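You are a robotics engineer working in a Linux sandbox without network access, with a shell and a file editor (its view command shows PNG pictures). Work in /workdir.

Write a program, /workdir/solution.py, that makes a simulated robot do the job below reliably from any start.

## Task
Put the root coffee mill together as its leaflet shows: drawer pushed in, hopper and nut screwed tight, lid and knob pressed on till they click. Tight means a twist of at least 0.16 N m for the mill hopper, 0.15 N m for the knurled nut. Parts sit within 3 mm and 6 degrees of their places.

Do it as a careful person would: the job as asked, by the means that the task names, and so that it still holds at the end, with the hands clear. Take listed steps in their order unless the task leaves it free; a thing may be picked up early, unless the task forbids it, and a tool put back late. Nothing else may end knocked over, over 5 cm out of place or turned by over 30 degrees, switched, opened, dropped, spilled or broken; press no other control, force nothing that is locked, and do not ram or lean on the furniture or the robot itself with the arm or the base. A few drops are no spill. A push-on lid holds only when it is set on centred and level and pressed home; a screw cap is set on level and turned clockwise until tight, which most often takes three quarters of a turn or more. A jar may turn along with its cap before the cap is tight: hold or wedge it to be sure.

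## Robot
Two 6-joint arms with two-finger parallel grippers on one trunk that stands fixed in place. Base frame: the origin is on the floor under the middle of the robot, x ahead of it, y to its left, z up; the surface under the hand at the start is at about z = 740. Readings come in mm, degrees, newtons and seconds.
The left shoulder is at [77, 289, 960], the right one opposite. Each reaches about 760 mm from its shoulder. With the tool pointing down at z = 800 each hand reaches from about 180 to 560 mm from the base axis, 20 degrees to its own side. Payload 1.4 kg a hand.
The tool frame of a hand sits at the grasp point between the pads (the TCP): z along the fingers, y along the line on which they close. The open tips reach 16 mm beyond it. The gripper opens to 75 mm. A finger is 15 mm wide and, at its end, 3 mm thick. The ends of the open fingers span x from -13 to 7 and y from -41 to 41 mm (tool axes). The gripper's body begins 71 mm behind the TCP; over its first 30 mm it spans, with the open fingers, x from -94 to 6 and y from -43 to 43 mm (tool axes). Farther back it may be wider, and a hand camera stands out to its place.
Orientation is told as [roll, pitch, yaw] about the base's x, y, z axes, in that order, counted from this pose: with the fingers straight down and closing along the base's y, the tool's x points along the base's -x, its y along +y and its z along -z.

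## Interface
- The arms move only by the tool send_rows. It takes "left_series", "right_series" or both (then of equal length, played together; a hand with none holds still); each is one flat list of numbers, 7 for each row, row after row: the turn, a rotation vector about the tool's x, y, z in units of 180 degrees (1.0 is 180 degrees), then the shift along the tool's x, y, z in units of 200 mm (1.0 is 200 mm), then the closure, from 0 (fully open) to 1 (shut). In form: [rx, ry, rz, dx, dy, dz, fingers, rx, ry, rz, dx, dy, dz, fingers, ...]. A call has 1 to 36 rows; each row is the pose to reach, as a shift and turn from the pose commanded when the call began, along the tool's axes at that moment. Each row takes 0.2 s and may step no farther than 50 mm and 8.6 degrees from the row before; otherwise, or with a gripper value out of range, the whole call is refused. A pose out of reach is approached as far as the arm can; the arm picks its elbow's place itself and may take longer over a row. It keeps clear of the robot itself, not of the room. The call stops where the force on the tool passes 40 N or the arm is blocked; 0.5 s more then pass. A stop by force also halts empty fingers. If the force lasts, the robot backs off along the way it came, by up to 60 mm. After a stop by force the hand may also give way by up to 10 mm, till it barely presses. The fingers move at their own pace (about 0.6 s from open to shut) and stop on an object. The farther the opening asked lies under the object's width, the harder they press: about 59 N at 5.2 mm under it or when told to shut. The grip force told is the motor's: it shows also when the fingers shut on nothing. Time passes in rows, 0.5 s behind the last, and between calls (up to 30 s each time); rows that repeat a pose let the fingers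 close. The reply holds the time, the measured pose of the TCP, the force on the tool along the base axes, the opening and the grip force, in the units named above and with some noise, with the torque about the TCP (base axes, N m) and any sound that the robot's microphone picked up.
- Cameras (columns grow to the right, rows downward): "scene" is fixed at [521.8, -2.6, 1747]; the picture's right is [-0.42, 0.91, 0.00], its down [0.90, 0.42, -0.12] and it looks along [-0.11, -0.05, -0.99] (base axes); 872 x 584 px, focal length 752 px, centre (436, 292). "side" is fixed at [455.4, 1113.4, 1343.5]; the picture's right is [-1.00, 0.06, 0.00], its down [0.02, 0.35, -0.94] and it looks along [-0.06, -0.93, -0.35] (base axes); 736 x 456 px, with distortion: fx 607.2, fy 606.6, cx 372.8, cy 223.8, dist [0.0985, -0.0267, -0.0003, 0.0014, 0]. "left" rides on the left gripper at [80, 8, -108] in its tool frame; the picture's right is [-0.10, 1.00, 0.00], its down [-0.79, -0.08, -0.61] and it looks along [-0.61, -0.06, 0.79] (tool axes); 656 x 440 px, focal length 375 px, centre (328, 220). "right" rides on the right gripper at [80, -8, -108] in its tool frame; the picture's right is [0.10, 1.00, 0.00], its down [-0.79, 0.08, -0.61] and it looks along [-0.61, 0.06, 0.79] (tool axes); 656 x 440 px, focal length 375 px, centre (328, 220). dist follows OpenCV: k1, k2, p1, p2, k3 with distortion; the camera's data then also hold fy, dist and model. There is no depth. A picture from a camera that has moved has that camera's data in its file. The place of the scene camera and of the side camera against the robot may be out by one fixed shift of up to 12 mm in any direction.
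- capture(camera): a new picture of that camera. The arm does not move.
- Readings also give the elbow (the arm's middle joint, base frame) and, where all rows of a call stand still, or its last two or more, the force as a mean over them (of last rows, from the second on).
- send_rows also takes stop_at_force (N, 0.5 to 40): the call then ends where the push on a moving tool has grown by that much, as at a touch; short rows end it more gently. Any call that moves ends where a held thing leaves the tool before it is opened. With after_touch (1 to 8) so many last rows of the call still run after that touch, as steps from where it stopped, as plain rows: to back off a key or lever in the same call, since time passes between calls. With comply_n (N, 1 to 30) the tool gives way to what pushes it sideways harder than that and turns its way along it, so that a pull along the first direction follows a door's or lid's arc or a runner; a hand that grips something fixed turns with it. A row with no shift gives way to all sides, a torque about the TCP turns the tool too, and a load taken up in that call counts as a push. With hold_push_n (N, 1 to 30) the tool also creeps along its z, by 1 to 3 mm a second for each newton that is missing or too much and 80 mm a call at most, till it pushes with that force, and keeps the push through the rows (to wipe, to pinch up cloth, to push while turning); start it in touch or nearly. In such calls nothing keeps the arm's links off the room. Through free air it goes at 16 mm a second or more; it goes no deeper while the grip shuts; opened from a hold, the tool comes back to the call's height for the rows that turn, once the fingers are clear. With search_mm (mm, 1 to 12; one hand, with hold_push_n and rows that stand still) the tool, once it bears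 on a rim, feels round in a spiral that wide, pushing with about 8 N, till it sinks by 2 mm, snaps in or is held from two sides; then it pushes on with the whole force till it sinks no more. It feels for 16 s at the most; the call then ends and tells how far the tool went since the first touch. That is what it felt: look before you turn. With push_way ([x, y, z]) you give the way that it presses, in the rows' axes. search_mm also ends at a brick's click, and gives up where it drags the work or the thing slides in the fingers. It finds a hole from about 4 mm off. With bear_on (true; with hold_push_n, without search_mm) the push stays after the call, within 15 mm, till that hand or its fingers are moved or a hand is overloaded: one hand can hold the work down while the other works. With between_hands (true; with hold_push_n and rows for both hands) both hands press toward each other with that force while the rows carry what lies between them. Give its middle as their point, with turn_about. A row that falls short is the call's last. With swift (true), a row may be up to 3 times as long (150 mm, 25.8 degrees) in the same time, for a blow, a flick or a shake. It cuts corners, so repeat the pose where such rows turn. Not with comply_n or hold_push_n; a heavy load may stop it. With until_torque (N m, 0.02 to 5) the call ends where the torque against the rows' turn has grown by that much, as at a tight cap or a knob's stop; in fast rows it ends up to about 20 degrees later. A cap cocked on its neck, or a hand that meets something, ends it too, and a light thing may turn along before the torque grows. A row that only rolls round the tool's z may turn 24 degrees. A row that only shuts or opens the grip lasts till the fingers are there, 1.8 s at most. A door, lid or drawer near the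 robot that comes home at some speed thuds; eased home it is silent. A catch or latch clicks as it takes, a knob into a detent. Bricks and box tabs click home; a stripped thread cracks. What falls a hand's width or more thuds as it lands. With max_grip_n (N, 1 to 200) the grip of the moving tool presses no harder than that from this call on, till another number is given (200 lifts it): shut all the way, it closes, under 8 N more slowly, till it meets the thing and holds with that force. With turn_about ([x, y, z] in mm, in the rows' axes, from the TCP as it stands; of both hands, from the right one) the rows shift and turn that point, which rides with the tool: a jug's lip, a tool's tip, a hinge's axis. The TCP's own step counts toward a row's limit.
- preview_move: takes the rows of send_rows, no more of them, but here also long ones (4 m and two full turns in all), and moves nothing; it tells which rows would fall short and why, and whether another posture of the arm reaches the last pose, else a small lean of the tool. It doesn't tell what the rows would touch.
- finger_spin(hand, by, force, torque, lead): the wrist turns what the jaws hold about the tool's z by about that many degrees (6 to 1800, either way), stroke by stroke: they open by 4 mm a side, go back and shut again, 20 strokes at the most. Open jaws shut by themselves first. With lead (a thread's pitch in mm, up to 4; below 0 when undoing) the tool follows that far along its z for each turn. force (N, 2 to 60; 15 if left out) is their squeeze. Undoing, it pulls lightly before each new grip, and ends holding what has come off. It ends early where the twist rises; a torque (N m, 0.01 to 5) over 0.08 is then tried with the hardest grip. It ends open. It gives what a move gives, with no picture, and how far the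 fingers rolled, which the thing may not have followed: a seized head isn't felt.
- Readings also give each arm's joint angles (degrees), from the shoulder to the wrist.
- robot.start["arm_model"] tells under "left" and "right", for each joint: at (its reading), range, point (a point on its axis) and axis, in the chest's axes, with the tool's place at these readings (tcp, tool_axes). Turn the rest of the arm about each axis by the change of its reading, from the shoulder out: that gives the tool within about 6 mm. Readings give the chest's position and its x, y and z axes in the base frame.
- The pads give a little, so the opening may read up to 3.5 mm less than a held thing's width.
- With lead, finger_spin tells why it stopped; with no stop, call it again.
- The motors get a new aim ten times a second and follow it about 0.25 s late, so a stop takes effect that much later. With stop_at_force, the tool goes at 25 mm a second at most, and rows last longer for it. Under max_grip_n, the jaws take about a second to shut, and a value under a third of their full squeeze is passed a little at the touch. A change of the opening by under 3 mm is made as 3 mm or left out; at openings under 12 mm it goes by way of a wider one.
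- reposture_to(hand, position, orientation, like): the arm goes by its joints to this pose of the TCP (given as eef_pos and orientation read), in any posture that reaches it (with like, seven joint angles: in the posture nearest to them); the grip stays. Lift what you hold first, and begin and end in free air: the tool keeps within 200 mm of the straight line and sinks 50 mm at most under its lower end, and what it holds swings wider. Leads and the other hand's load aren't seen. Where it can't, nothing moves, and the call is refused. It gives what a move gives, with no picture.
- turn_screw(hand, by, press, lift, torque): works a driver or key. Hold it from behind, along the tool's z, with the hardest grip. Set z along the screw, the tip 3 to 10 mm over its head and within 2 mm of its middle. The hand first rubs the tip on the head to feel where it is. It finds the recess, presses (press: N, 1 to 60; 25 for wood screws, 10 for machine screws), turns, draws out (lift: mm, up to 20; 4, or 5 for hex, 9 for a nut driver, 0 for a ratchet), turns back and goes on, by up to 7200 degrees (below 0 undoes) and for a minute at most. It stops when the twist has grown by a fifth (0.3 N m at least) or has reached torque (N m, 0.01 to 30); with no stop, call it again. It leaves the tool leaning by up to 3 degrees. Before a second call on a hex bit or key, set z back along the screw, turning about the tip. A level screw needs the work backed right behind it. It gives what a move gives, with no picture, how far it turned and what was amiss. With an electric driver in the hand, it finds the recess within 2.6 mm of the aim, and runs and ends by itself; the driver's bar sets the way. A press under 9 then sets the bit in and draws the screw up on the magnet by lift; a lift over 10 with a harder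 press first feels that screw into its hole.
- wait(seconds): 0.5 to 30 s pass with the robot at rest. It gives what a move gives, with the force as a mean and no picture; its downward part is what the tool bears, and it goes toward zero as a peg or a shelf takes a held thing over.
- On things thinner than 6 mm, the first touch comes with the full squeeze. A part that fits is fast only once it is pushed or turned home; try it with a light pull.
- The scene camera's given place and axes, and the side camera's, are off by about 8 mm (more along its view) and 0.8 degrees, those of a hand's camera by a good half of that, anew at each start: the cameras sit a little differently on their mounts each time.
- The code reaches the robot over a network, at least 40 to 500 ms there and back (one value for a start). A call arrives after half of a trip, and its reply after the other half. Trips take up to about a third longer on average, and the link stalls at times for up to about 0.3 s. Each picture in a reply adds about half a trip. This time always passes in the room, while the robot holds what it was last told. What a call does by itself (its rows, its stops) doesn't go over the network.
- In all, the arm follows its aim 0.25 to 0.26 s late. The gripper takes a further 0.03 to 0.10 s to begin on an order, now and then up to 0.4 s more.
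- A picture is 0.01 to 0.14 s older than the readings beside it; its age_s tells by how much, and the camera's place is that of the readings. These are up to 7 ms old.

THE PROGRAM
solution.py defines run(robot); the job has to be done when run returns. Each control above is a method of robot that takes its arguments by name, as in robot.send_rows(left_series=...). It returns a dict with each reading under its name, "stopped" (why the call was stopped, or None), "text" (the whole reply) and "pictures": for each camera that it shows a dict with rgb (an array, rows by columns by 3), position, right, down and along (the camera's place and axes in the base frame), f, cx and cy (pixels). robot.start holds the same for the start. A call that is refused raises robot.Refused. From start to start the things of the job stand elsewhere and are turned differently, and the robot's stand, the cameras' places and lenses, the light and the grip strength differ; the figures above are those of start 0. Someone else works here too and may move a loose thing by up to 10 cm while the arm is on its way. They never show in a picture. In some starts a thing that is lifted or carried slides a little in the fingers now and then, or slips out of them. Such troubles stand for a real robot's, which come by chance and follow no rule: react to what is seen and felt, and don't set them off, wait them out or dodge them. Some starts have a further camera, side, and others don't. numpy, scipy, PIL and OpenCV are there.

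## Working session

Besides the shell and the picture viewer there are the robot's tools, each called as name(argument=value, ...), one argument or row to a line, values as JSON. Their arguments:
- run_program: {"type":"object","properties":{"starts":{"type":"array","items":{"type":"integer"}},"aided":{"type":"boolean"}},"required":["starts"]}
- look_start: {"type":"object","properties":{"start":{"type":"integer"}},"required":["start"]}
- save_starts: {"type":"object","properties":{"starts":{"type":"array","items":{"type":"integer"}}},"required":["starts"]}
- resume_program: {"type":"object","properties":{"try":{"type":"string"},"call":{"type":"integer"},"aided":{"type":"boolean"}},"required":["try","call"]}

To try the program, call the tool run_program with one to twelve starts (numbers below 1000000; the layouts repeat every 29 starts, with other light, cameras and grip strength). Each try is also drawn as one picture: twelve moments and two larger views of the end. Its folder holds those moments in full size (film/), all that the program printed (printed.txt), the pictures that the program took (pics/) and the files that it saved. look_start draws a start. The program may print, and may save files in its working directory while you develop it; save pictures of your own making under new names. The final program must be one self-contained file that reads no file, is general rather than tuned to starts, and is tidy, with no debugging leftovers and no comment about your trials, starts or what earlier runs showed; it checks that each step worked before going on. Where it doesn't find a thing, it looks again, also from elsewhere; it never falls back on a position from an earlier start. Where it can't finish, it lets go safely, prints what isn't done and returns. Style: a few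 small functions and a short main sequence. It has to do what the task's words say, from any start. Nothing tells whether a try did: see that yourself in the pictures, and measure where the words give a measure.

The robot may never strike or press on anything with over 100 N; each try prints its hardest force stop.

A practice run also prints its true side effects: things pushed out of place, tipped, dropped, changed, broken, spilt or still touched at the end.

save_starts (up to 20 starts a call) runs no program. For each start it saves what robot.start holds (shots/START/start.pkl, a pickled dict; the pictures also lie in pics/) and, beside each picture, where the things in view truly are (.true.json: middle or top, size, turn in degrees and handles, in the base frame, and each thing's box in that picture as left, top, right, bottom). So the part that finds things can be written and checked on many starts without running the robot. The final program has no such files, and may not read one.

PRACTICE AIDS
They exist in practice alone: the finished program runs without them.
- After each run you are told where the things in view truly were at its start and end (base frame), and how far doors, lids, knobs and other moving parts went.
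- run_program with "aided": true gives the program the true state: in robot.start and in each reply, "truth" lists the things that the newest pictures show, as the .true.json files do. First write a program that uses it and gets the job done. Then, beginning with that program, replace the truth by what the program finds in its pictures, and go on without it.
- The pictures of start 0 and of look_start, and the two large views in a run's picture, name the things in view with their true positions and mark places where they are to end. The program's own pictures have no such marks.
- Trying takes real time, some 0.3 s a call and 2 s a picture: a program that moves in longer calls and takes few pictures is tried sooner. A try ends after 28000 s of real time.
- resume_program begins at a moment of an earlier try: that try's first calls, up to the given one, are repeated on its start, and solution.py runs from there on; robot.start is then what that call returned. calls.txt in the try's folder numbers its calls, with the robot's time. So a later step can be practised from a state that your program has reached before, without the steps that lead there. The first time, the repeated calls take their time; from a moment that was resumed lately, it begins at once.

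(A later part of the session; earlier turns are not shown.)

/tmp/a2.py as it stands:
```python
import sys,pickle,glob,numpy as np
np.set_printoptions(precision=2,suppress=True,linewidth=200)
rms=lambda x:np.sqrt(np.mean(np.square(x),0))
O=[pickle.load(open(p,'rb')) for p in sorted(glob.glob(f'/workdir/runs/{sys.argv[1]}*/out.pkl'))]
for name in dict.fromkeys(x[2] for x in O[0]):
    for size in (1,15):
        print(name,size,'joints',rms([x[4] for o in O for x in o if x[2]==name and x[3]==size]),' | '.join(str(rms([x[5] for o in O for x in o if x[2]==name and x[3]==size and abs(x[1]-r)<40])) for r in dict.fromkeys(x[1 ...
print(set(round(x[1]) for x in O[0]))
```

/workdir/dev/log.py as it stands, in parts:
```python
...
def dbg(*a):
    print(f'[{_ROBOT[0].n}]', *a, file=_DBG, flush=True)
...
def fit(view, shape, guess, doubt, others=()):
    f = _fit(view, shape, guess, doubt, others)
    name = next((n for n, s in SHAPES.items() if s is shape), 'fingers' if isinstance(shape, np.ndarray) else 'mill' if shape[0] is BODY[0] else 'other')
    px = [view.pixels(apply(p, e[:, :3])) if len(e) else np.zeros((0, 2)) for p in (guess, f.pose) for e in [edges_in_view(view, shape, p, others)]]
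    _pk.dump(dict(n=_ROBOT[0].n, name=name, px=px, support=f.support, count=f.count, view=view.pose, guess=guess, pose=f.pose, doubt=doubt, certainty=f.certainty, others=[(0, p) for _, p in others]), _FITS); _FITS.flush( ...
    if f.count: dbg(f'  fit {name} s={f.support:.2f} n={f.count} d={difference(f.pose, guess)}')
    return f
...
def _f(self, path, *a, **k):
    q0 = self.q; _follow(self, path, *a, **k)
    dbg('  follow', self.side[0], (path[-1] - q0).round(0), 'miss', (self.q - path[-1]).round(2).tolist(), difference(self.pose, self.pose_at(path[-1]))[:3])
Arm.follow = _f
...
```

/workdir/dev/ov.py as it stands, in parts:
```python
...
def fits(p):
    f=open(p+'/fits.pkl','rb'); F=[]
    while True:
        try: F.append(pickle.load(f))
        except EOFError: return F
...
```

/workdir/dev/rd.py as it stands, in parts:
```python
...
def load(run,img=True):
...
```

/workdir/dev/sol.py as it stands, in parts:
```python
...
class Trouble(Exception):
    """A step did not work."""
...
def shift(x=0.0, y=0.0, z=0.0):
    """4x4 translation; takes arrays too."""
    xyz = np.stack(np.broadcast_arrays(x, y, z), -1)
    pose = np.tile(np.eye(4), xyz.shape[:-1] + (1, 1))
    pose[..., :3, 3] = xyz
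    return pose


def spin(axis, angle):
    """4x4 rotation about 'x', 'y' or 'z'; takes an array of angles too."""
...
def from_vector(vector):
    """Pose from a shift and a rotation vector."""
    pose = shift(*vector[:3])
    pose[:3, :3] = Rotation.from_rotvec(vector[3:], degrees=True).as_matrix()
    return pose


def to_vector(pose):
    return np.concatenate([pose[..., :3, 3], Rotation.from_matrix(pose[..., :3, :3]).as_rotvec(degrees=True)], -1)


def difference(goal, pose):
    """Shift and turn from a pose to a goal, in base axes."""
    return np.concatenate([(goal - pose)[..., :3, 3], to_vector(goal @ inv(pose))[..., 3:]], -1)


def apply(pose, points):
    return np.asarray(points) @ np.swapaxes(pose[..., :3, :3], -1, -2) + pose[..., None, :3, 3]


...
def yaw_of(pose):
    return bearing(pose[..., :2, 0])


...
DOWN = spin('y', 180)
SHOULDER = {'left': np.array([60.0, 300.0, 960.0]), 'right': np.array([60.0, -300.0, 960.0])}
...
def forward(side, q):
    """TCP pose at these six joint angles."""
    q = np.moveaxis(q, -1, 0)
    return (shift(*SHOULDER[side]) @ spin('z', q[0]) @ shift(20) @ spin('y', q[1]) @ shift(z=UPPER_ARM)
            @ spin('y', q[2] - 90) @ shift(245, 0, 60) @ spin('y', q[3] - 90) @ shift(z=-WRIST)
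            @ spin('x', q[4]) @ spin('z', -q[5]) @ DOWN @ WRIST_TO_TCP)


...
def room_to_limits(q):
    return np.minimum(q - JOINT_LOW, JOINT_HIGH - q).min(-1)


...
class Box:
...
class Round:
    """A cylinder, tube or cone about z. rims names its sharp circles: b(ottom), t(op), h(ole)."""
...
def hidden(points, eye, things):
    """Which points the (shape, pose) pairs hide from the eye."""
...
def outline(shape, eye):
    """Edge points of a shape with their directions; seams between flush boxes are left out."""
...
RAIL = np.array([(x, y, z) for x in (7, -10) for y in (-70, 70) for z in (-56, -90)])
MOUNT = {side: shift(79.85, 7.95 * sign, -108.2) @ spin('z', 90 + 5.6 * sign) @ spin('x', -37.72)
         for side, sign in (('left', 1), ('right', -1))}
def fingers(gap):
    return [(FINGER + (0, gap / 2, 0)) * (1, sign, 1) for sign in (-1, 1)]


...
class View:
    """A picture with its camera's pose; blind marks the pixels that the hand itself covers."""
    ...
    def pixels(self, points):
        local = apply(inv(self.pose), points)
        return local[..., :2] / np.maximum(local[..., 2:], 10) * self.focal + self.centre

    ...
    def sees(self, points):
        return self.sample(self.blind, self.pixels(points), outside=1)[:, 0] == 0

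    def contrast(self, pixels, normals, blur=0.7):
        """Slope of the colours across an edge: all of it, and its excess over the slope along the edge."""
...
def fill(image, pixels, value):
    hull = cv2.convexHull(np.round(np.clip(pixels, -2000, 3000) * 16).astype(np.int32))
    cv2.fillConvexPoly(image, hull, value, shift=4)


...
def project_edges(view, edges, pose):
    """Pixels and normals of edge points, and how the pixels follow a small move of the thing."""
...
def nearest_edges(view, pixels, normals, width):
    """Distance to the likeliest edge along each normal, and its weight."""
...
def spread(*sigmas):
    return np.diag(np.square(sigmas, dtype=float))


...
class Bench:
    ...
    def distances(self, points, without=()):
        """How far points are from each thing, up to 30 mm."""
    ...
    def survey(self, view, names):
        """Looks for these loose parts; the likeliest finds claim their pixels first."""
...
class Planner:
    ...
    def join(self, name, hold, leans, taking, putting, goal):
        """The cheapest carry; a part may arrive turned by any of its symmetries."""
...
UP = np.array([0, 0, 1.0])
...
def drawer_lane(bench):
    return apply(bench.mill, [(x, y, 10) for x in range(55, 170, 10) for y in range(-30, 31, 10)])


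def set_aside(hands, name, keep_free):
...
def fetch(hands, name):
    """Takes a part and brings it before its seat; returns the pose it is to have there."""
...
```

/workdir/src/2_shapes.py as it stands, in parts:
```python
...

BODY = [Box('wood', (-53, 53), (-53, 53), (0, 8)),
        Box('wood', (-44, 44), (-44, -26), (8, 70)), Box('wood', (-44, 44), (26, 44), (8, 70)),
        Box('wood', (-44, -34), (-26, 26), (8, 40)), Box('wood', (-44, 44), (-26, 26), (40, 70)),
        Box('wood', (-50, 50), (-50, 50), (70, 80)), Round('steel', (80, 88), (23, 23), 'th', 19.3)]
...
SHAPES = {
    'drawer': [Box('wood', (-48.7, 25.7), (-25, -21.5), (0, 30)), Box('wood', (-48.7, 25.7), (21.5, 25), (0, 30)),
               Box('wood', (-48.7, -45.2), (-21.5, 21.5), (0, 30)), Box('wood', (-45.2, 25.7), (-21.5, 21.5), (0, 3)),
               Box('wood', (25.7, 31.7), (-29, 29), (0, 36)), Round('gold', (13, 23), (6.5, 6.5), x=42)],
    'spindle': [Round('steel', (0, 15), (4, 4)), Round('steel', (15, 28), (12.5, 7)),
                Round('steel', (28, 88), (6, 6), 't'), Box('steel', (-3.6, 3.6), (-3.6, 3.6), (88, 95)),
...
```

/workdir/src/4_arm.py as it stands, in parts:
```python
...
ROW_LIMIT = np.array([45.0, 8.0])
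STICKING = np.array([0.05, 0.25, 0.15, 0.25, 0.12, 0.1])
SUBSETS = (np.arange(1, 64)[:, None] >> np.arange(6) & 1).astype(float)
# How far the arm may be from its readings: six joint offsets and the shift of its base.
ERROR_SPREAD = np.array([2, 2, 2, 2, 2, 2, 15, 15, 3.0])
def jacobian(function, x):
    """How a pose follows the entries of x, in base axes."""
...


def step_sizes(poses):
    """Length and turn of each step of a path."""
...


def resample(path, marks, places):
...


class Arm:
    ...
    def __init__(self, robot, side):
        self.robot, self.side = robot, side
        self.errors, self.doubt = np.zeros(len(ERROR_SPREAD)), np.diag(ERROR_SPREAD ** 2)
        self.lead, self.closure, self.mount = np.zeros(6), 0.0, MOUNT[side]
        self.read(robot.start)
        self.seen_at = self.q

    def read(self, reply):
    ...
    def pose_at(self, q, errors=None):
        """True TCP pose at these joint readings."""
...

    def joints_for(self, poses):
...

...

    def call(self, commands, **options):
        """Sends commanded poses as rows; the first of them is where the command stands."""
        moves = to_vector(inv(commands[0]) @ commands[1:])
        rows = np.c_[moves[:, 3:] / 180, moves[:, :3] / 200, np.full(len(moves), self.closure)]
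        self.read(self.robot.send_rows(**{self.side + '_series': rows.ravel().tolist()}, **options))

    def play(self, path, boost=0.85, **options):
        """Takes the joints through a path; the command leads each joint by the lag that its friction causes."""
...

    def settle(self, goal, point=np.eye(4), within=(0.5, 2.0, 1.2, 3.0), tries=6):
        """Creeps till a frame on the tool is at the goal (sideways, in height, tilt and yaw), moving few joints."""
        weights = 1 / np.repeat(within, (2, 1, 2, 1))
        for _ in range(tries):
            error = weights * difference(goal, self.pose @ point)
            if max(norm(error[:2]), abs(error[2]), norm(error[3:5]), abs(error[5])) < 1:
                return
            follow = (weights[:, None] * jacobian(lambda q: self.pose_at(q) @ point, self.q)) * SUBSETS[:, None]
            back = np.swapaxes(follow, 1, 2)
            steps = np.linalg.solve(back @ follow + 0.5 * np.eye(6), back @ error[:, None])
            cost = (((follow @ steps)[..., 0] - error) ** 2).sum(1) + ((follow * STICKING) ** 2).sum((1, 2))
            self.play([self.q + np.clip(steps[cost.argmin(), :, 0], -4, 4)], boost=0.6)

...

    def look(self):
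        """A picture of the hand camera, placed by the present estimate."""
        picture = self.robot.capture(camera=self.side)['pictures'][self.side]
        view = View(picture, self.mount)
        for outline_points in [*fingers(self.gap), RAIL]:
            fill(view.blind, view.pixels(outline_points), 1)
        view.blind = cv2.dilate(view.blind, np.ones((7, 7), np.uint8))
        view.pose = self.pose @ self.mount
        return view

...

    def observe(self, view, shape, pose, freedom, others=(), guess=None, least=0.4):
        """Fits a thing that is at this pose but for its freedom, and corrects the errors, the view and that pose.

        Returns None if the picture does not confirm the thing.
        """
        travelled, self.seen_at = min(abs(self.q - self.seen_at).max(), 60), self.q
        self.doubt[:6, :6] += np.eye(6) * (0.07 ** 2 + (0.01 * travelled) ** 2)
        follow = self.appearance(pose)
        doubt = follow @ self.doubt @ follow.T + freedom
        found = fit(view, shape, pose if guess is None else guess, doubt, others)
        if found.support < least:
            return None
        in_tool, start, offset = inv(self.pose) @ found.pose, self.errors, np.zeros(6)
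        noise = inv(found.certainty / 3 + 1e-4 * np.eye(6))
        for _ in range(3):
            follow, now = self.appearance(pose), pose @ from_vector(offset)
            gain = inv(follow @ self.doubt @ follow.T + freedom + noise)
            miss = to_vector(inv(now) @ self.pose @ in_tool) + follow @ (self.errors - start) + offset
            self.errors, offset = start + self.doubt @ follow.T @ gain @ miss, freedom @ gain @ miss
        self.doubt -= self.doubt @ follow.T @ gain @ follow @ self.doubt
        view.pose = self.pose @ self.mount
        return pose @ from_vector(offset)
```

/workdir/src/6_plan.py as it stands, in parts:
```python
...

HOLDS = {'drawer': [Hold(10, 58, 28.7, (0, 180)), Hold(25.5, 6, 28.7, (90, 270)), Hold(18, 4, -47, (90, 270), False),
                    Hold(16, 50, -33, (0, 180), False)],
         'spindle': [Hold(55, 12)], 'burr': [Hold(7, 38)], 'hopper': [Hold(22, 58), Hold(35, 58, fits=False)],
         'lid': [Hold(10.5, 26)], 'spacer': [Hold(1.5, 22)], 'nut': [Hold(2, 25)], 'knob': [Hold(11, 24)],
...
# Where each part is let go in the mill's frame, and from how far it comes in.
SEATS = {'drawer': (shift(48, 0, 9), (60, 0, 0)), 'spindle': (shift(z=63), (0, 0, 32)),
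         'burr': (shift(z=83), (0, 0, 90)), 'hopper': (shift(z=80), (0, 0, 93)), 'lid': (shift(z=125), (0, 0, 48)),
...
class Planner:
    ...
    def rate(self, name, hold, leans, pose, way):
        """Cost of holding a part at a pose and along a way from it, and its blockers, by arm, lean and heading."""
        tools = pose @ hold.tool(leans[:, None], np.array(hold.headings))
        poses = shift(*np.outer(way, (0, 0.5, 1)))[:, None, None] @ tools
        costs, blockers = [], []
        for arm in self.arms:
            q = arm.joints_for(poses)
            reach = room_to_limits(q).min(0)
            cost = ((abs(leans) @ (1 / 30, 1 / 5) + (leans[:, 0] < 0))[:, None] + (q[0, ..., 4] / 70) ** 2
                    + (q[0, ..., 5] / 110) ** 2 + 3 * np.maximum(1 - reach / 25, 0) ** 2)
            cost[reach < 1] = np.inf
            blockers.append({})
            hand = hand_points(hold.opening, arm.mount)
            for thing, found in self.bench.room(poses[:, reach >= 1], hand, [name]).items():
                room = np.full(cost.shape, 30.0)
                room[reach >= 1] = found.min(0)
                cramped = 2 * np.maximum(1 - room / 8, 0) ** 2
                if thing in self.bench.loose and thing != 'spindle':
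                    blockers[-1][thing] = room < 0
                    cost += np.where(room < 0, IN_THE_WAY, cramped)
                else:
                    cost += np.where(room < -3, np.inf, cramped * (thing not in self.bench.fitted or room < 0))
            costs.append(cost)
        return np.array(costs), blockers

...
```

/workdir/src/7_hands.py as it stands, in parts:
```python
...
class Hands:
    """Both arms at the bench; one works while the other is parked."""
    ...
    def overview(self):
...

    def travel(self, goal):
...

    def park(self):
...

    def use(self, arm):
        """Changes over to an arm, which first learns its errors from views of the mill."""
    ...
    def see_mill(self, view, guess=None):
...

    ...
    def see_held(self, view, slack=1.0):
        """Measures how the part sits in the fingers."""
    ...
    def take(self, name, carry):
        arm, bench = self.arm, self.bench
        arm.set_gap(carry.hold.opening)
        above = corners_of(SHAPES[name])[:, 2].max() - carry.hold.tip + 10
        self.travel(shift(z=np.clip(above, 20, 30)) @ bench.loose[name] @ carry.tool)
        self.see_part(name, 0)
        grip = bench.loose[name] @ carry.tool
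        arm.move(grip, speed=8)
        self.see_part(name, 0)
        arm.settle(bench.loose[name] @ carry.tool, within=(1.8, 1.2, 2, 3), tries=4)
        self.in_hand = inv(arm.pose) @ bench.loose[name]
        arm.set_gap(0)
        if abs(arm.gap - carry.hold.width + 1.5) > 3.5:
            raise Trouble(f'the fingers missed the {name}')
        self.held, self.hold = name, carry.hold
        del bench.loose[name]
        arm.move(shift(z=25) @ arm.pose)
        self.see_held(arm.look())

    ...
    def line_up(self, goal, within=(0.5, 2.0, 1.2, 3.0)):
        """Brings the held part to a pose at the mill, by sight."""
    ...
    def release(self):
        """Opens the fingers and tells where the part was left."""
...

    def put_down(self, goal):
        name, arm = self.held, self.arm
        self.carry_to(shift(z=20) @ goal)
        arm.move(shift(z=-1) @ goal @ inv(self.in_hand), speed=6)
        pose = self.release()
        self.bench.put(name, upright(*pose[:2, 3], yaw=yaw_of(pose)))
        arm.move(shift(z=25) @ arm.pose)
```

```bash
cd /workdir; python3 /tmp/a2.py 013
```

```text
(1, 10, 3.8, 2.2) 1 joints [0.15 0.8  1.49 0.72 0.15 0.22] [3.04 2.05 5.04] | [1.12 0.96 0.92] | [1.05 1.01 1.17] by start [1.21, 3.06, 2.63]
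(1, 10, 3.8, 2.2) 15 joints [0.15 1.28 2.73 1.41 0.15 0.19] [3.9  2.18 5.22] | [1.3  0.95 0.79] | [1.18 0.7  1.37] by start [0.94, 4.1, 2.59]
(1, 16, 3.4, 2.2) 1 joints [0.13 0.38 0.77 0.4  0.11 0.18] [2.57 1.38 3.5 ] | [1.1  0.69 0.81] | [1.1  0.95 0.98] by start [1.24, 1.81, 2.74]
(1, 16, 3.4, 2.2) 15 joints [0.13 0.44 0.85 0.46 0.11 0.17] [2.42 1.33 3.6 ] | [1.02 0.67 0.85] | [1.2  0.75 1.06] by start [1.46, 1.96, 2.26]
(1, 8, 3.2, 3.0) 1 joints [0.15 0.54 1.16 0.67 0.12 0.17] [2.91 1.52 6.7 ] | [0.94 0.88 0.99] | [1.33 0.99 0.77] by start [1.39, 2.79, 2.33]
(1, 8, 3.2, 3.0) 15 joints [0.17 0.77 1.61 0.79 0.14 0.18] [4.17 2.1  6.67] | [1.19 0.78 0.87] | [1.34 0.98 1.07] by start [1.25, 4.22, 2.69]
(2, 12, 1.7, 0.9) 1 joints [0.07 0.27 0.45 0.26 0.1  0.16] [1.1  0.59 2.33] | [0.96 0.46 0.63] | [0.93 0.61 1.04] by start [0.73, 1.14, 1.45]
(2, 12, 1.7, 0.9) 15 joints [0.07 0.26 0.44 0.23 0.09 0.14] [1.31 0.49 2.51] | [1.18 0.48 0.8 ] | [0.81 0.58 1.25] by start [0.83, 1.45, 1.33]
(2, 20, 1.6, 0.9) 1 joints [0.08 0.31 0.64 0.31 0.1  0.14] [1.97 0.7  3.93] | [0.86 0.61 0.6 ] | [0.62 0.41 0.97] by start [1.05, 1.96, 1.03]
(2, 20, 1.6, 0.9) 15 joints [0.08 0.75 1.91 0.93 0.11 0.15] [3.29 0.52 5.82] | [0.74 0.68 0.63] | [0.97 0.53 1.05] by start [1.61, 2.61, 1.98]
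(2, 16, 1.3, 0.9) 1 joints [0.08 0.21 0.49 0.29 0.09 0.11] [1.28 0.78 2.49] | [0.7  0.51 0.56] | [0.8  0.52 1.08] by start [0.77, 1.42, 1.14]
(2, 16, 1.3, 0.9) 15 joints [0.11 0.15 0.3  0.21 0.1  0.14] [0.99 0.9  2.  ] | [0.93 0.69 0.83] | [0.4  0.65 0.83] by start [0.87, 1.17, 1.26]
(3, 15, 2.4, 1.4) 1 joints [0.09 0.61 1.49 0.74 0.09 0.12] [2.11 0.85 5.09] | [0.87 0.68 0.7 ] | [0.67 0.47 1.42] by start [1.04, 1.73, 1.73]
(3, 15, 2.4, 1.4) 15 joints [0.08 0.96 1.68 0.95 0.07 0.14] [2.46 0.81 8.69] | [1.05 0.58 0.87] | [0.77 0.57 1.29] by start [1.87, 1.85, 1.47]
{612, 349, 398}
```

```bash
cd /workdir; cat > dev/refine.py <<'E'
"""refine(make, params, free, runs, name): Gauss-Newton on shape parameters over logged views"""
import sys,glob,types; sys.path.insert(0,'/workdir/dev')
from sol import *; import sol,rd,ov
def views(runs,name,least=0.3,only=None):
    out=[]
    for run in runs:
        for p in sorted(glob.glob(f'/workdir/runs/{run}*')):
            L=rd.load(p,False); F=ov.fits(p); mounts={}
            for f in F:
                side=L[f['n']][1].get('camera')
                if f['name']=='fingers': mounts[side]=inv(f['pose'])@f['view']
                if f['name']!=name or f['support']<least or f['count']<40 or (only and not only(f)): continue
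                pic=dict(L[f['n']][2]['pictures'][side]); pic['rgb']=cv2.imdecode(np.frombuffer(pic['rgb'],np.uint8),1)[...,::-1]
                gap=[o[side+'_finger_gap'] for _,_,o in L[:f['n']] if side+'_finger_gap' in o][-1]
                v=View(pic,mounts[side])
                for pts in [*fingers(gap),RAIL]: fill(v.blind,v.pixels(pts),1)
                v.blind=cv2.dilate(v.blind,np.ones((7,7),np.uint8)); v.pose=f['view']
                v.contrast(np.zeros((1,1,2)),np.ones((1,2))); v.rgb=None
                out.append([v,f['pose'],[o for o in f['others'] if o[0]!=0],f])
    return out
def refine(make,P,free,V,prior=spread(2,2,2,1,1,1),widths=(4,3,3,2,2,2)):
    P=dict(P); P0=dict(P)
    for width in widths:
        H=np.eye(len(free))*0.5; g=-0.5*np.array([P[k]-P0[k] for k in free]); keep=[]; S=[]
        for item in V:
            v,pose,others,f=item; eye=v.pose[:3,3]; le=apply(inv(pose),[eye])[0]; sh=make(P,f); E=outline(sh,le); pts=apply(pose,E[:,:3])
            m=v.sees(pts)&~hidden(pts,eye,[(sh,pose)]+others)
            if m.sum()<15: continue
            px,nr,fol=project_edges(v,E[m],pose); d,w=nearest_edges(v,px,nr,width); A=np.einsum('ni,nik->nk',nr,fol); B=[]
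            for k in free:
                for eps in (1e-3,-1e-3):
                    E2=outline(make({**P,k:P[k]+eps},f),le)
                    if len(E2)==len(E): break
                B.append(((v.pixels(apply(pose,E2[m,:3]))-px)*nr).sum(1)/eps if len(E2)==len(E) else 0*d)
            B=np.array(B).T; B[abs(B)>20]=0; Wa=A*w[:,None]; Haa=A.T@Wa+inv(prior); Hab=Wa.T@B; ga=Wa.T@d+inv(prior)@to_vector(inv(pose)@f['pose'])
            H+=B.T@(B*w[:,None])-Hab.T@np.linalg.solve(Haa,Hab); g+=B.T@(w*d)-Hab.T@np.linalg.solve(Haa,ga); keep.append((item,Haa,Hab,ga)); S.append(w.mean())
        dp=np.linalg.solve(H,g)
        for k,x in zip(free,dp): P[k]+=x
        for item,Haa,Hab,ga in keep: item[1]=item[1]@from_vector(np.linalg.solve(Haa,ga-Hab@dp))
    print(len(keep),'views support %.3f'%np.mean(S),' '.join(f'{k}={P[k]:.2f}({s:.2f})' for k,s in zip(free,np.sqrt(np.diag(inv(H))))))
    return P
E
sed -i "s/others=\[(0, p) for _, p in others\]/others=[([(type(s).__name__, vars(s)) for s in sh if not isinstance(s, Placed)], p) for sh, p in others], placed=[(next(n for n in SHAPES if SHAPES[n] is s.shape), s.pose) for s in shape if isinstance(s, Placed)]/" dev/log.py
sed -i "s/\[o for o in f\['others'\] if o\[0\]!=0\]/[([getattr(sol,c)(**k) for c,k in o[0]],o[1]) for o in f['others'] if o[0]!=0]/" dev/refine.py
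cat > /tmp/r1.py <<'E'
from refine import *
V=views(['010','011'],'mill',0.3,lambda f:f['count']>500 or f['n'] in(31,131,33))
def make(p,f): return [Box('wood',(-p['b'],p['b']),(-p['b'],p['b']),(0,p['bh'])),
  Box('wood',(-p['w'],p['w']),(-p['w'],-p['o']),(p['bh'],p['t0'])),Box('wood',(-p['w'],p['w']),(p['o'],p['w']),(p['bh'],p['t0'])),
  Box('wood',(-p['w'],-34),(-p['o'],p['o']),(p['bh'],p['oh'])),Box('wood',(-p['w'],p['w']),(-p['o'],p['o']),(p['oh'],p['t0'])),
  Box('wood',(-50,50),(-50,50),(p['t0'],80)),Round('steel',(80,p['ch']),(p['cr'],p['cr']),'th',p['ci'])]
P=dict(b=53,bh=8,w=44,o=26,oh=40,t0=70,ch=88,cr=23,ci=19.3); refine(make,P,list(P),V)
V=views(['010','011'],'drawer',0.3,lambda f:f['n'] not in(49,56,65,71))
def make(p,f): return [Box('wood',(p['r'],p['f0']),(-p['w'],-p['i']),(0,p['h'])),Box('wood',(p['r'],p['f0']),(p['i'],p['w']),(0,p['h'])),
  Box('wood',(p['r'],p['ri']),(-p['i'],p['i']),(0,p['h'])),Box('wood',(p['ri'],p['f0']),(-p['i'],p['i']),(0,p['fl'])),Box('wood',(p['f0'],31.7),(-29,29),(p['f_'],p['fh'])),Round('gold',(13,23),(6.5,6.5),x=42)]
P=dict(r=-48.7,ri=-45.2,f0=25.7,w=25,i=21.5,h=30,fl=3,fh=36,f_=0); refine(make,P,list(P)[:-1],V)
E
cd dev; OMP_NUM_THREADS=1 PYTHONPATH=. python3 /tmp/r1.py; python3 ov.py 011 27 31 -k2 -z3 -w800 -c328,110
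```

```text
Traceback (most recent call last):
  File "/tmp/r1.py", line 1, in <module>
    from refine import *
  File "/workdir/dev/refine.py", line 3, in <module>
    from sol import *; import sol,rd,ov
    ^^^^^^^^^^^^^^^^^
  File "/workdir/dev/sol.py", line 8, in <module>
    import cv2
ModuleNotFoundError: No module named 'cv2'
```

```bash
cd /workdir; python3 - <<'E'
p='src/4_arm.py'; s=open(p).read()
s=s.replace('''STICKING = np.array([0.05, 0.25, 0.15, 0.25, 0.12, 0.1])
SUBSETS = (np.arange(1, 64)[:, None] >> np.arange(6) & 1).astype(float)
''','''STIFFNESS = np.array([80, 80, 80, 10, 10, 10.0])    # N m per radian
''')
s=s.replace("        self.lead, self.closure, self.mount = np.zeros(6), 0.0, MOUNT[side]\n        self.read(robot.start)\n        self.seen_at = self.q\n",
"        self.closure, self.mount = 0.0, MOUNT[side]\n        self.read(robot.start)\n        self.seen_at = self.command = self.q\n        self.droop, self.droop_doubt = np.zeros(6), 0.1\n")
i=s.index("    def call("); j=s.index("    def look(")
s=s[:i]+'''    def play(self, aims, **options):
        """Commands joint angles, one row each unless they lie too far apart."""
        aims = np.vstack([self.command, aims])
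        marks = np.r_[0, np.cumsum(np.ceil((step_sizes(forward(self.side, aims)) / ROW_LIMIT).max(1) + 1e-6))]
        poses = forward(self.side, resample(aims, marks, np.arange(marks[-1] + 1)))
        self.command = aims[-1]
        for first in range(0, len(poses) - 1, 36):
            moves = to_vector(inv(poses[first]) @ poses[first + 1:first + 37])
            rows = np.c_[moves[:, 3:] / 180, moves[:, :3] / 200, np.full(len(moves), self.closure)]
            self.read(self.robot.send_rows(**{self.side + '_series': rows.ravel().tolist()}, **options))
            if self.reply['stopped']:
                self.command, self.droop_doubt = self.q + self.droop, 9.0
                break

    def tremor(self, rows):
        """A fading to and fro of the command, about as wide as the joints' friction, which keeps them from sticking."""
        reach = norm(self.pose[:2, 3] - SHOULDER[self.side][:2])
        fading = np.interp(np.arange(rows), (rows - 13, rows - 2, rows - 1), (1.3, 0.9, 0))
        signs = (-1.0) ** (np.arange(rows)[::-1] + 1 >> 1)
        return np.outer(fading * signs, (0.35, 0.5 + 0.0021 * reach, -0.95, 0.85, 0.75, 0.55))

    def follow(self, path, speed=30.0, free=True):
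        """Follows joint angles at so many mm a row. A move that ends free shows how far the arm droops."""
        start = self.command - self.droop
        path = np.vstack([start, path])
        path = resample(path, np.arange(len(path)), np.linspace(0, len(path) - 1, 4 * len(path) - 3))
        marks = np.r_[0, np.cumsum((step_sizes(forward(self.side, path)) / (speed, speed / 4.5)).max(1) + 1e-6)]
        count = int(marks[-1]) + 2
        pace = np.r_[np.minimum(np.minimum(np.arange(count), np.arange(count)[::-1]) + 1, 3), np.zeros(12)]
        aims = resample(path, marks, marks[-1] * np.cumsum(pace) / pace.sum()) + self.droop
        rows = len(aims) if speed < 15 else 13
        aims[-rows:] += self.tremor(rows)
        self.play(aims)
        if self.reply['stopped']:
            raise Trouble(f'the {self.side} arm was stopped: {self.reply["stopped"]}')
        self.droop_doubt += 0.07 ** 2 + (0.02 * abs(path[-1] - start).max()) ** 2
        if free:
            share = self.droop_doubt / (self.droop_doubt + 0.1 ** 2)
            self.droop = self.droop + share * (path[-1] - self.q)
            self.droop_doubt *= 1 - share

    def move(self, goal, point=np.eye(4), speed=8.0, free=True):
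        """Moves a frame on the tool straight to a goal."""
        start = self.pose @ point
        way = to_vector(inv(start) @ goal)
        poses = np.array([start @ from_vector(way * share) for share in np.linspace(0.2, 1, 5)])
        path = self.joints_for(poses @ inv(point))
        if room_to_limits(path[-1]) < -3:
            raise Trouble(f'a pose is out of reach of the {self.side} arm')
        self.follow(path, speed, free)

    def is_at(self, goal, point, within):
        """Whether a frame on the tool is at a goal: sideways, in height and in angle."""
        error = difference(goal, self.pose @ point)
        return norm(error[:2]) < within[0] and abs(error[2]) < within[1] and norm(error[3:]) < within[2]

    def settle(self, goal, point=np.eye(4), within=(0.6, 2.0, 1.0), tries=4):
        for _ in range(tries):
            if not self.is_at(goal, point, within):
                self.move(goal, point)

    def preload(self, force, point=np.eye(4)):
        """How far the command must lie beyond the joints for a frame on the tool to push with a force."""
        levers = jacobian(lambda q: self.pose_at(q) @ point, self.q)[:3] * np.degrees(1e-3)
        return np.degrees(force @ levers / STIFFNESS)

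    def set_gap(self, gap, **options):
        self.closure = float(np.clip(1 - gap / 75, 0, 1))
        self.play([self.command] * 2, **options)

'''+s[j:]
open(p,'w').write(s)
E
```

```text
(no output)
```

View /tmp/a.png

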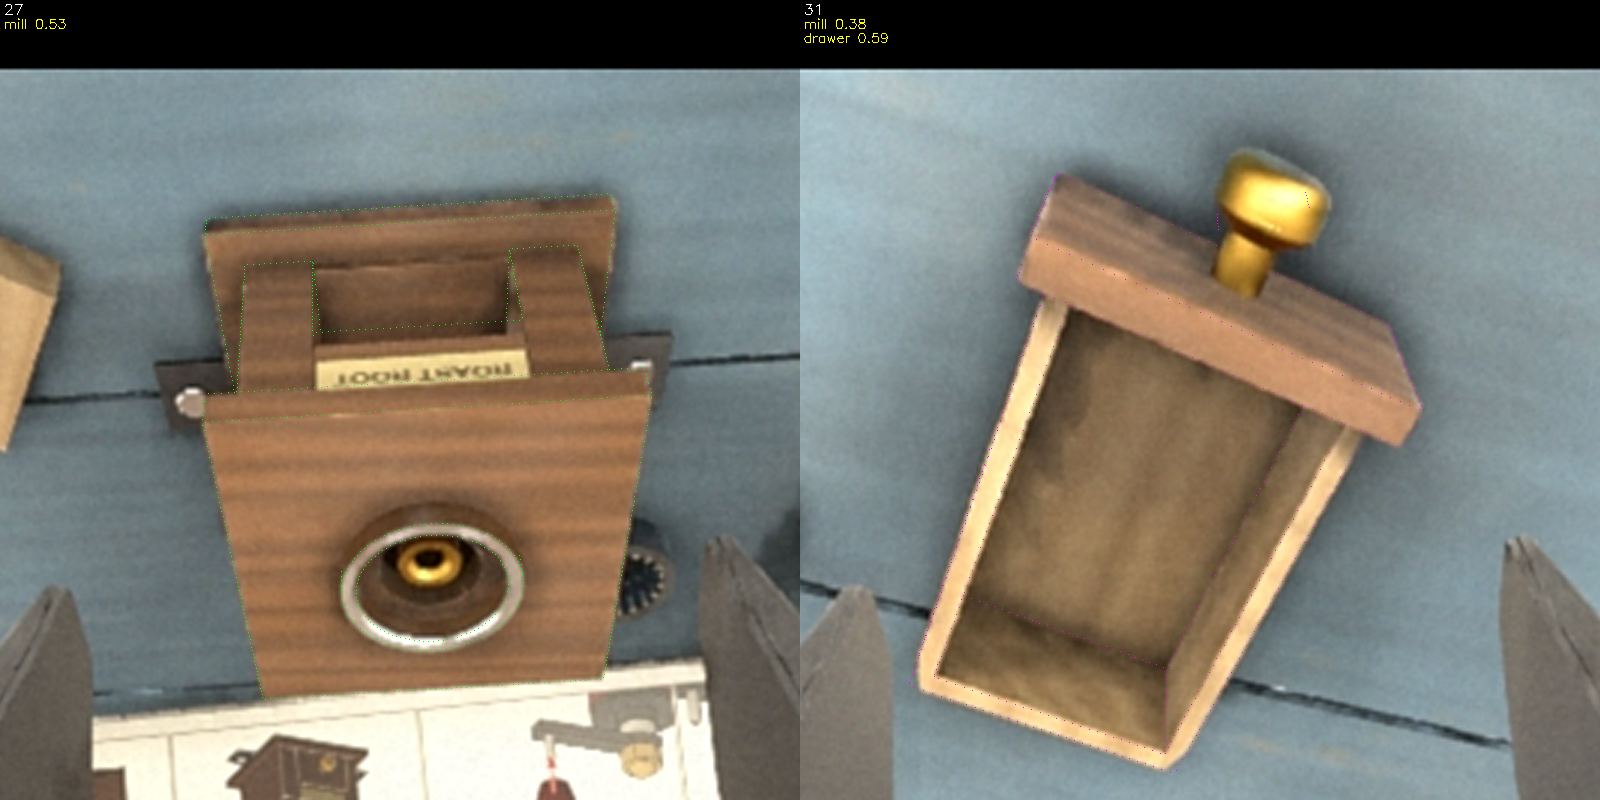

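```bash
cd /workdir/dev; python3 ov.py 010 131 -z4 -w800 -c100,300; cp /tmp/a.png /tmp/b.png; python3 ov.py 011 64 -z4 -w800 -c100,190;  python3 -c "
import cv2,numpy as np
g=lambda p:(255*(cv2.imread(p)/255.)**0.6).astype(np.uint8)
cv2.imwrite('/tmp/a.png',np.hstack([g('/tmp/b.png'),g('/tmp/a.png')]))"; sed -i '1i import sys; sys.path.insert(0,"/workdir/dev")' /tmp/r1.py; OMP_NUM_THREADS=1 python3 /tmp/r1.py
```

```text
12 views support 0.550 b=53.81(0.04) bh=7.64(0.09) w=43.99(0.03) o=26.23(0.07) oh=39.95(0.21) t0=70.44(0.07) ch=87.96(0.05) cr=23.08(0.02) ci=19.17(0.04)
12 views support 0.605 r=-49.20(0.12) ri=-45.12(0.11) f0=25.09(0.03) w=25.09(0.04) i=21.51(0.03) h=29.77(0.12) fl=3.65(0.11) fh=35.37(0.16)
```

View /tmp/a.png

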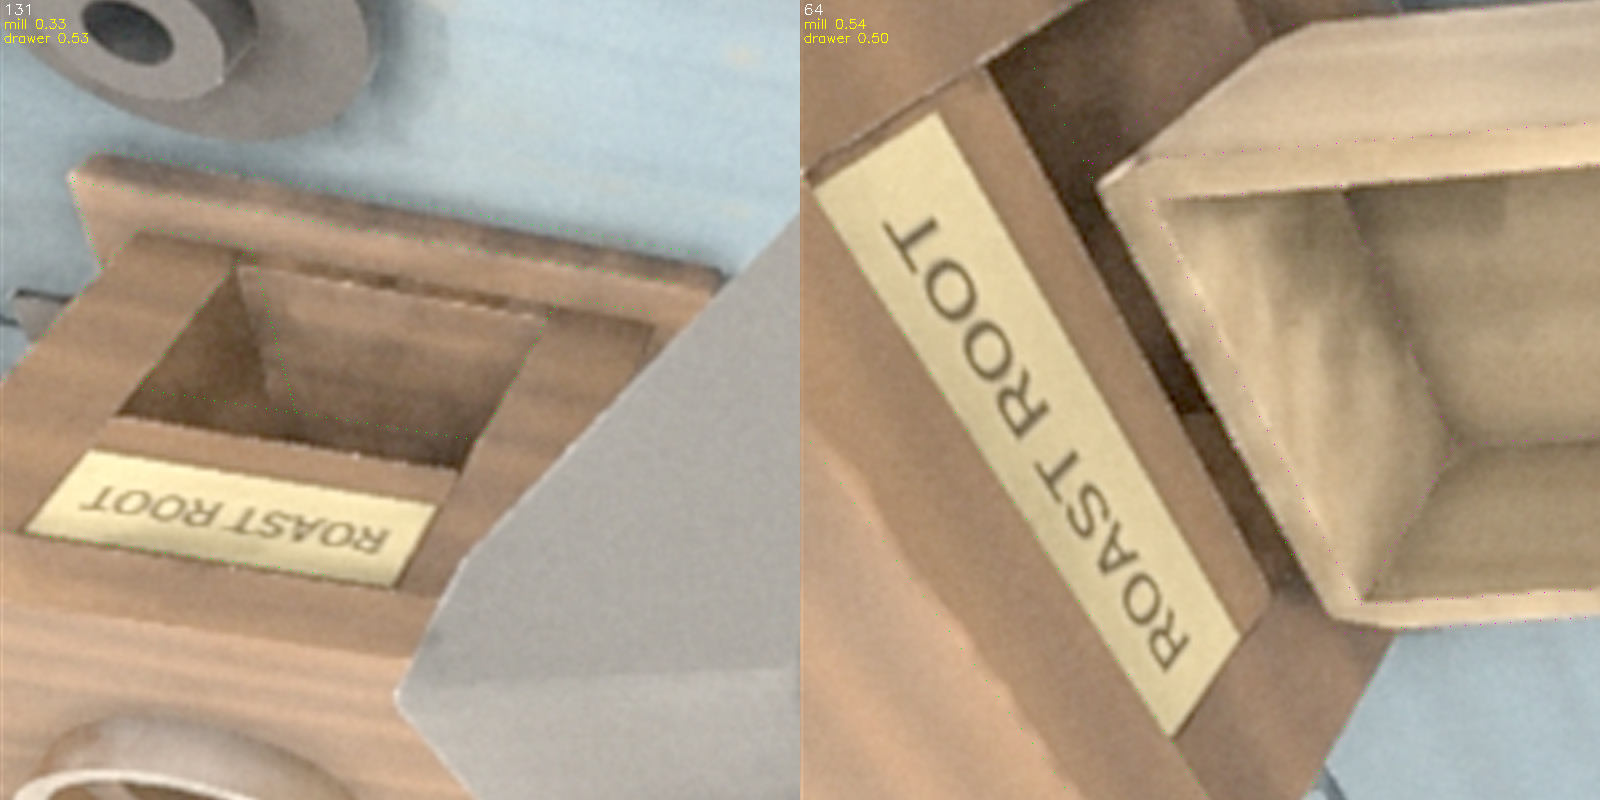

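```bash
cd /workdir/dev; cat > /tmp/r1.py <<'E'
import sys; sys.path.insert(0,"/workdir/dev")
from refine import *
V=views(['010','011'],'mill',0.3,lambda f:f['count']>500 or f['n'] in(31,131,33))
def make(p,f): return [Box('wood',(-p['b'],p['b']),(-p['b'],p['b']),(0,p['bh'])),
  Box('wood',(-p['w'],p['w']),(-p['w'],-p['o']),(p['bh'],p['t0'])),Box('wood',(-p['w'],p['w']),(p['o'],p['w']),(p['bh'],p['t0'])),
  Box('wood',(-p['w'],p['w']),(-p['o'],p['o']),(p['bh'],p['sill'])),
  Box('wood',(-p['w'],-34),(-p['o'],p['o']),(p['sill'],p['oh'])),Box('wood',(-p['w'],p['w']),(-p['o'],p['o']),(p['oh'],p['t0'])),
  Box('wood',(p['w'],p['w']+0.2),(-p['ly'],p['ly']),(p['l0'],p['l1'])),
  Box('wood',(-50,50),(-50,50),(p['t0'],80)),Round('steel',(80,p['ch']),(p['cr'],p['cr']),'th',p['ci'])]
P=dict(b=54,bh=8,w=44,o=26.2,sill=12,oh=45,ly=24,l0=50,l1=62,t0=70.3,ch=88,cr=23,ci=19.3); P=refine(make,P,list(P),V,widths=(5,5,4,4,3,3,2,2,2))
ims=[]
import pickle
# bushing
def mk(p,f): return [Round('gold',(p['z']-0.1,p['z']),(p['r'],p['r']),'th',p['h'])]
W=[v for v in V if v[3]['count']>600]
for v in W: v[3]={**v[3],'pose':v[1]}; v[2]=[]; print(apply(inv(v[1]),[v[0].pose[:3,3]])[0].round())
for z in (70,73,76,79): refine(mk,dict(z=z,r=8,h=4.2),['z','r','h'],W,prior=spread(*[0.01]*6))
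E
OMP_NUM_THREADS=1 python3 /tmp/r1.py
```

```text
12 views support 0.576 b=53.88(0.04) bh=7.56(0.09) w=44.00(0.03) o=26.06(0.06) sill=11.18(0.14) oh=45.22(0.09) ly=25.27(0.05) l0=52.02(0.08) l1=63.70(0.09) t0=70.45(0.07) ch=87.88(0.05) cr=23.07(0.03) ci=19.22(0.04)
[208.  10. 290.]
[157.  -6. 200.]
[ 58. 153. 317.]
[ 27. 101. 244.]
[107. 139. 239.]
[ 56. 152. 317.]
[ 27. 101. 246.]
[102. 140. 234.]
[208.  10. 287.]
[157.  -6. 199.]
9 views support 0.228 z=70.09(0.11) r=8.17(0.07) h=3.32(0.12)
9 views support 0.246 z=73.19(0.10) r=7.85(0.07) h=5.22(0.09)
9 views support 0.444 z=76.81(0.08) r=8.13(0.05) h=3.91(0.06)
9 views support 0.607 z=78.29(0.06) r=7.99(0.04) h=5.48(0.07)
```

```bash
cd /workdir; python3 - <<'E'
p='src/2_shapes.py'; s=open(p).read()
i=s.index("BODY = ["); j=s.index("LUGS =")
s=s[:i]+'''BODY = [Box('wood', (-53.9, 53.9), (-53.9, 53.9), (0, 7.6)), Box('wood', (-44, 44), (-26, 26), (7.6, 11.2)),
        Box('wood', (-44, 44), (-44, -26), (7.6, 70.4)), Box('wood', (-44, 44), (26, 44), (7.6, 70.4)),
        Box('wood', (-44, -34), (-26, 26), (11.2, 45.2)), Box('wood', (-44, 44), (-26, 26), (45.2, 70.4)),
        Box('wood', (44, 44.2), (-25.3, 25.3), (52, 63.7)), Box('wood', (-50, 50), (-50, 50), (70.4, 80)),
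        Round('steel', (80, 87.9), (23.05, 23.05), 'th', 19.2)]
'''+s[j:]
i=s.index("    'drawer': ["); j=s.index("    'spindle': [")
s=s[:i]+'''    'drawer': [Box('wood', (-49, 25.2), (-25, -21.5), (0, 30)), Box('wood', (-49, 25.2), (21.5, 25), (0, 30)),
               Box('wood', (-49, -45.2), (-21.5, 21.5), (0, 30)), Box('wood', (-45.2, 25.2), (-21.5, 21.5), (0, 3.5)),
               Box('wood', (25.2, 31.7), (-29, 29), (0, 35.6)), Round('gold', (13, 23), (6.5, 6.5), x=42)],
'''+s[j:]
open(p,'w').write(s)
p='src/6_plan.py'; s=open(p).read()
s=s.replace("shift(48, 0, 9)","shift(48, 0, 13)")
s=s.replace("+ 3 * np.maximum(1 - reach / 25, 0) ** 2)","+ 3 * np.maximum(1 - reach / 25, 0) ** 2)")
open(p,'w').write(s)
p='src/7_hands.py'; s=open(p).read()
s=s.replace("arm.move(grip, speed=8)","arm.move(grip)")
s=s.replace("within=(1.8, 1.2, 2, 3), tries=4)","within=(1.5, 1.2, 1.5), tries=3)")
s=s.replace("within=(0.5, 2.0, 1.2, 3.0)","within=(0.6, 2.0, 1.0)")
s=s.replace("arm.move(shift(z=-1) @ goal @ inv(self.in_hand), speed=6)","arm.move(shift(z=-2) @ goal, self.in_hand, free=False)")
open(p,'w').write(s)
p='src/4_arm.py'; s=open(p).read()
s=s.replace("guess=None, least=0.4)","guess=None, least=0.3)")
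open(p,'w').write(s)
p='dev/log.py'; s=open(p).read()
s=s.replace("""(path[-1] - q0).round(0), 'miss', (self.q - path[-1]).round(2).tolist(), difference(self.pose, self.pose_at(path[-1]))[:3])""","""int(abs(path[-1] - q0).max()), 'miss', spin('z', -self.q[0])[:3, :3] @ difference(self.pose, self.pose_at(path[-1]))[:3], '' if k.get('free', a[1] if len(a) > 1 else True) else 'contact')""")
open(p,'w').write(s)
E
cat > /tmp/e1.py <<'E'


TRACE=[(Hands,n) for n in ('use','take','line_up','release','put_down')]
def where(h,tag=''):
    p=inv(h.bench.mill)@h.arm.pose@h.in_hand; dbg('   AT',tag,p[:3,3],to_vector(inv(spin('z',yaw_of(p)))@p)[3:5],f'yaw {yaw_of(p):.1f}','gap',h.arm.gap,'F',h.arm.force,'lag',h.arm.command-h.arm.droop-h.arm.q)
def seen(h,tag=''):
    v=h.arm.look(); h.see_mill(v); h.see_held(v); where(h,tag)
def run(robot):
    h=Hands(robot); b=h.bench; P=h.planner
    b.survey(b.overview,list(SHAPES))
    lane=drawer_lane(b)
    for n,d in b.distances(lane).items():
        if n in b.loose and n!='drawer' and d.min()<8: set_aside(h,n,lane)
    goal=fetch(h,'drawer'); arm=h.arm; out=b.mill[:3,0]
    h.line_up(shift(*51*out)@goal,(0.6,1.0,0.8)); where(h)
    arm.move(shift(*35*out)@goal,h.in_hand,speed=3,free=False); seen(h)
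    arm.move(shift(z=-1.5)@goal,h.in_hand,speed=5,free=False); seen(h)
    b.fitted['drawer']=h.release(); arm.move(shift(*10*out)@shift(z=30)@arm.pose); arm.look()
    # push
    best=None
    for a in h.arms:
        for pitch in (45,52,60):
            T=b.mill@shift(85,0,30)@spin('z',180)@spin('y',-pitch)@DOWN@shift(z=-16)
            r=room_to_limits(a.joints_for(T)); dbg(a.side,pitch,r,a.joints_for(T))
            if best is None or r>best[0]: best=r,a,T
    _,arm,T=best; h.use(arm); arm.set_gap(30); h.travel(shift(*15*out)@T); h.see_mill(arm.look())
    tip=shift(z=16)
    arm.move(shift(*-37*out)@T,speed=4,free=False); dbg('tip',(inv(b.mill)@arm.pose@tip)[:3,3],arm.force,arm.command-arm.droop-arm.q); arm.look()
    base=arm.command
    for F in (3,6,10):
        arm.play(base+np.linspace(0.5,1,4)[:,None]*arm.preload(-F*out,tip)); dbg(F,'tip',(inv(b.mill)@arm.pose@tip)[:3,3],arm.force,arm.command-arm.droop-arm.q)
    arm.play(np.linspace(arm.command,base,5)); arm.move(shift(*15*out)@T); del b.fitted['drawer']
    v=arm.look(); h.see_mill(v); p=arm.observe(v,SHAPES['drawer'],b.mill@shift(19,0,11.2),spread(3,.5,.5,.1,.1,.5),[(BODY,b.mill)]); dbg((inv(b.mill)@p)[:3,3])
    b.fitted['drawer']=p
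    goal=fetch(h,'spindle'); arm=h.arm
    h.line_up(shift(z=19)@goal); where(h)
    arm.move(shift(z=8)@goal,h.in_hand,speed=2,free=False); seen(h)
    arm.move(shift(z=-8)@goal,h.in_hand,speed=3,free=False); seen(h)
    base=arm.command
    for F in (4,8,15):
        arm.play(base+np.linspace(0.5,1,4)[:,None]*arm.preload(-F*UP,h.in_hand)); where(h,F)
    arm.play(np.linspace(arm.command,base,5)); seen(h)
    b.fitted['spindle']=h.release(); arm.move(shift(z=60)@arm.pose); h.see_mill(arm.look())
    h.park(); h.overview()
E
dev/build.sh /tmp/e1.py dev/log.py
```

```text
(no output)
```

run_program(
  starts=[0],
)

```text
start 0: the program crashed; ended at 159 s after 53 calls; force stops 0; side effects: mill drawer is still touched; picture: runs/014_start0/film.png
truly, at the start (base frame, mm): mill drawer middle [452.0, 117.0, 758.0], turned -143.0 degrees; burr spindle middle [376.0, -180.0, 794.0], turned -166.0 degrees; ring burr middle [597.0, -118.0, 748.0], turned 80.0 degrees; spacer ring middle [425.0, 39.0, 744.0], turned -42.0 degrees; mill crank middle [332.0, 39.0, 753.0], turned 14.0 degrees; mill hopper middle [651.0, -40.0, 765.0], turned -172.0 degrees; hopper lid middle [403.0, -62.0, 749.0], turned -170.0 degrees; knurled nut middle [280.0, -126.0, 748.0], turned 88.0 degrees; crank knob middle [581.0, 102.0, 754.0], turned -159.0 degrees; spindle block middle [376.0, -180.0, 748.0], turned -166.0 degrees; roof peg middle [181.0, -380.0, 760.0], turned -135.0 degrees; peg block middle [164.0, -397.0, 751.0], turned -135.0 degrees; coffee mill leaflet middle [665.0, -279.0, 873.0], turned -131.0 degrees; vent cowl middle [206.0, -475.0, 755.0], turned -135.0 degrees; root coffee carton middle [627.0, 278.0, 750.0], turned -38.0 degrees
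truly, at the end (base frame, mm): mill drawer middle [434.0, -51.0, 772.0], turned -135.0 degrees; burr spindle middle [376.0, -180.0, 794.0], turned -166.0 degrees; ring burr middle [597.0, -118.0, 748.0], turned 80.0 degrees; spacer ring middle [425.0, 39.0, 744.0], turned -42.0 degrees; mill crank middle [332.0, 39.0, 753.0], turned 14.0 degrees; mill hopper middle [651.0, -40.0, 765.0], turned -172.0 degrees; hopper lid middle [386.0, -293.0, 749.0], turned 115.0 degrees; knurled nut middle [280.0, -126.0, 748.0], turned 88.0 degrees; crank knob middle [581.0, 102.0, 754.0], turned -159.0 degrees; spindle block middle [376.0, -180.0, 748.0], turned -166.0 degrees; root drying tray middle [83.0, -507.0, 751.0], turned -135.0 degrees; vent cowl middle [206.0, -475.0, 755.0], turned -135.0 degrees; roof peg middle [181.0, -380.0, 760.0], turned -135.0 degrees; peg block middle [164.0, -397.0, 751.0], turned -135.0 degrees; coffee mill leaflet middle [665.0, -279.0, 873.0], turned -131.0 degrees; root coffee carton middle [627.0, 278.0, 750.0], turned -38.0 degrees
Traceback (most recent call last):
  File "solution.py", line 1256, in run
    return _run(_Log(robot))
  File "solution.py", line 1182, in run
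    arm.move(shift(z=-1.5)@goal,h.in_hand,speed=5,free=False); seen(h)
    ~~~~~~~~^^^^^^^^^^^^^^^^^^^^^^^^^^^^^^^^^^^^^^^^^^^^^^^^^
  File "solution.py", line 624, in move
    raise Trouble(f'a pose is out of reach of the {self.side} arm')
<run_path>.Trouble: a pose is out of reach of the left arm
```

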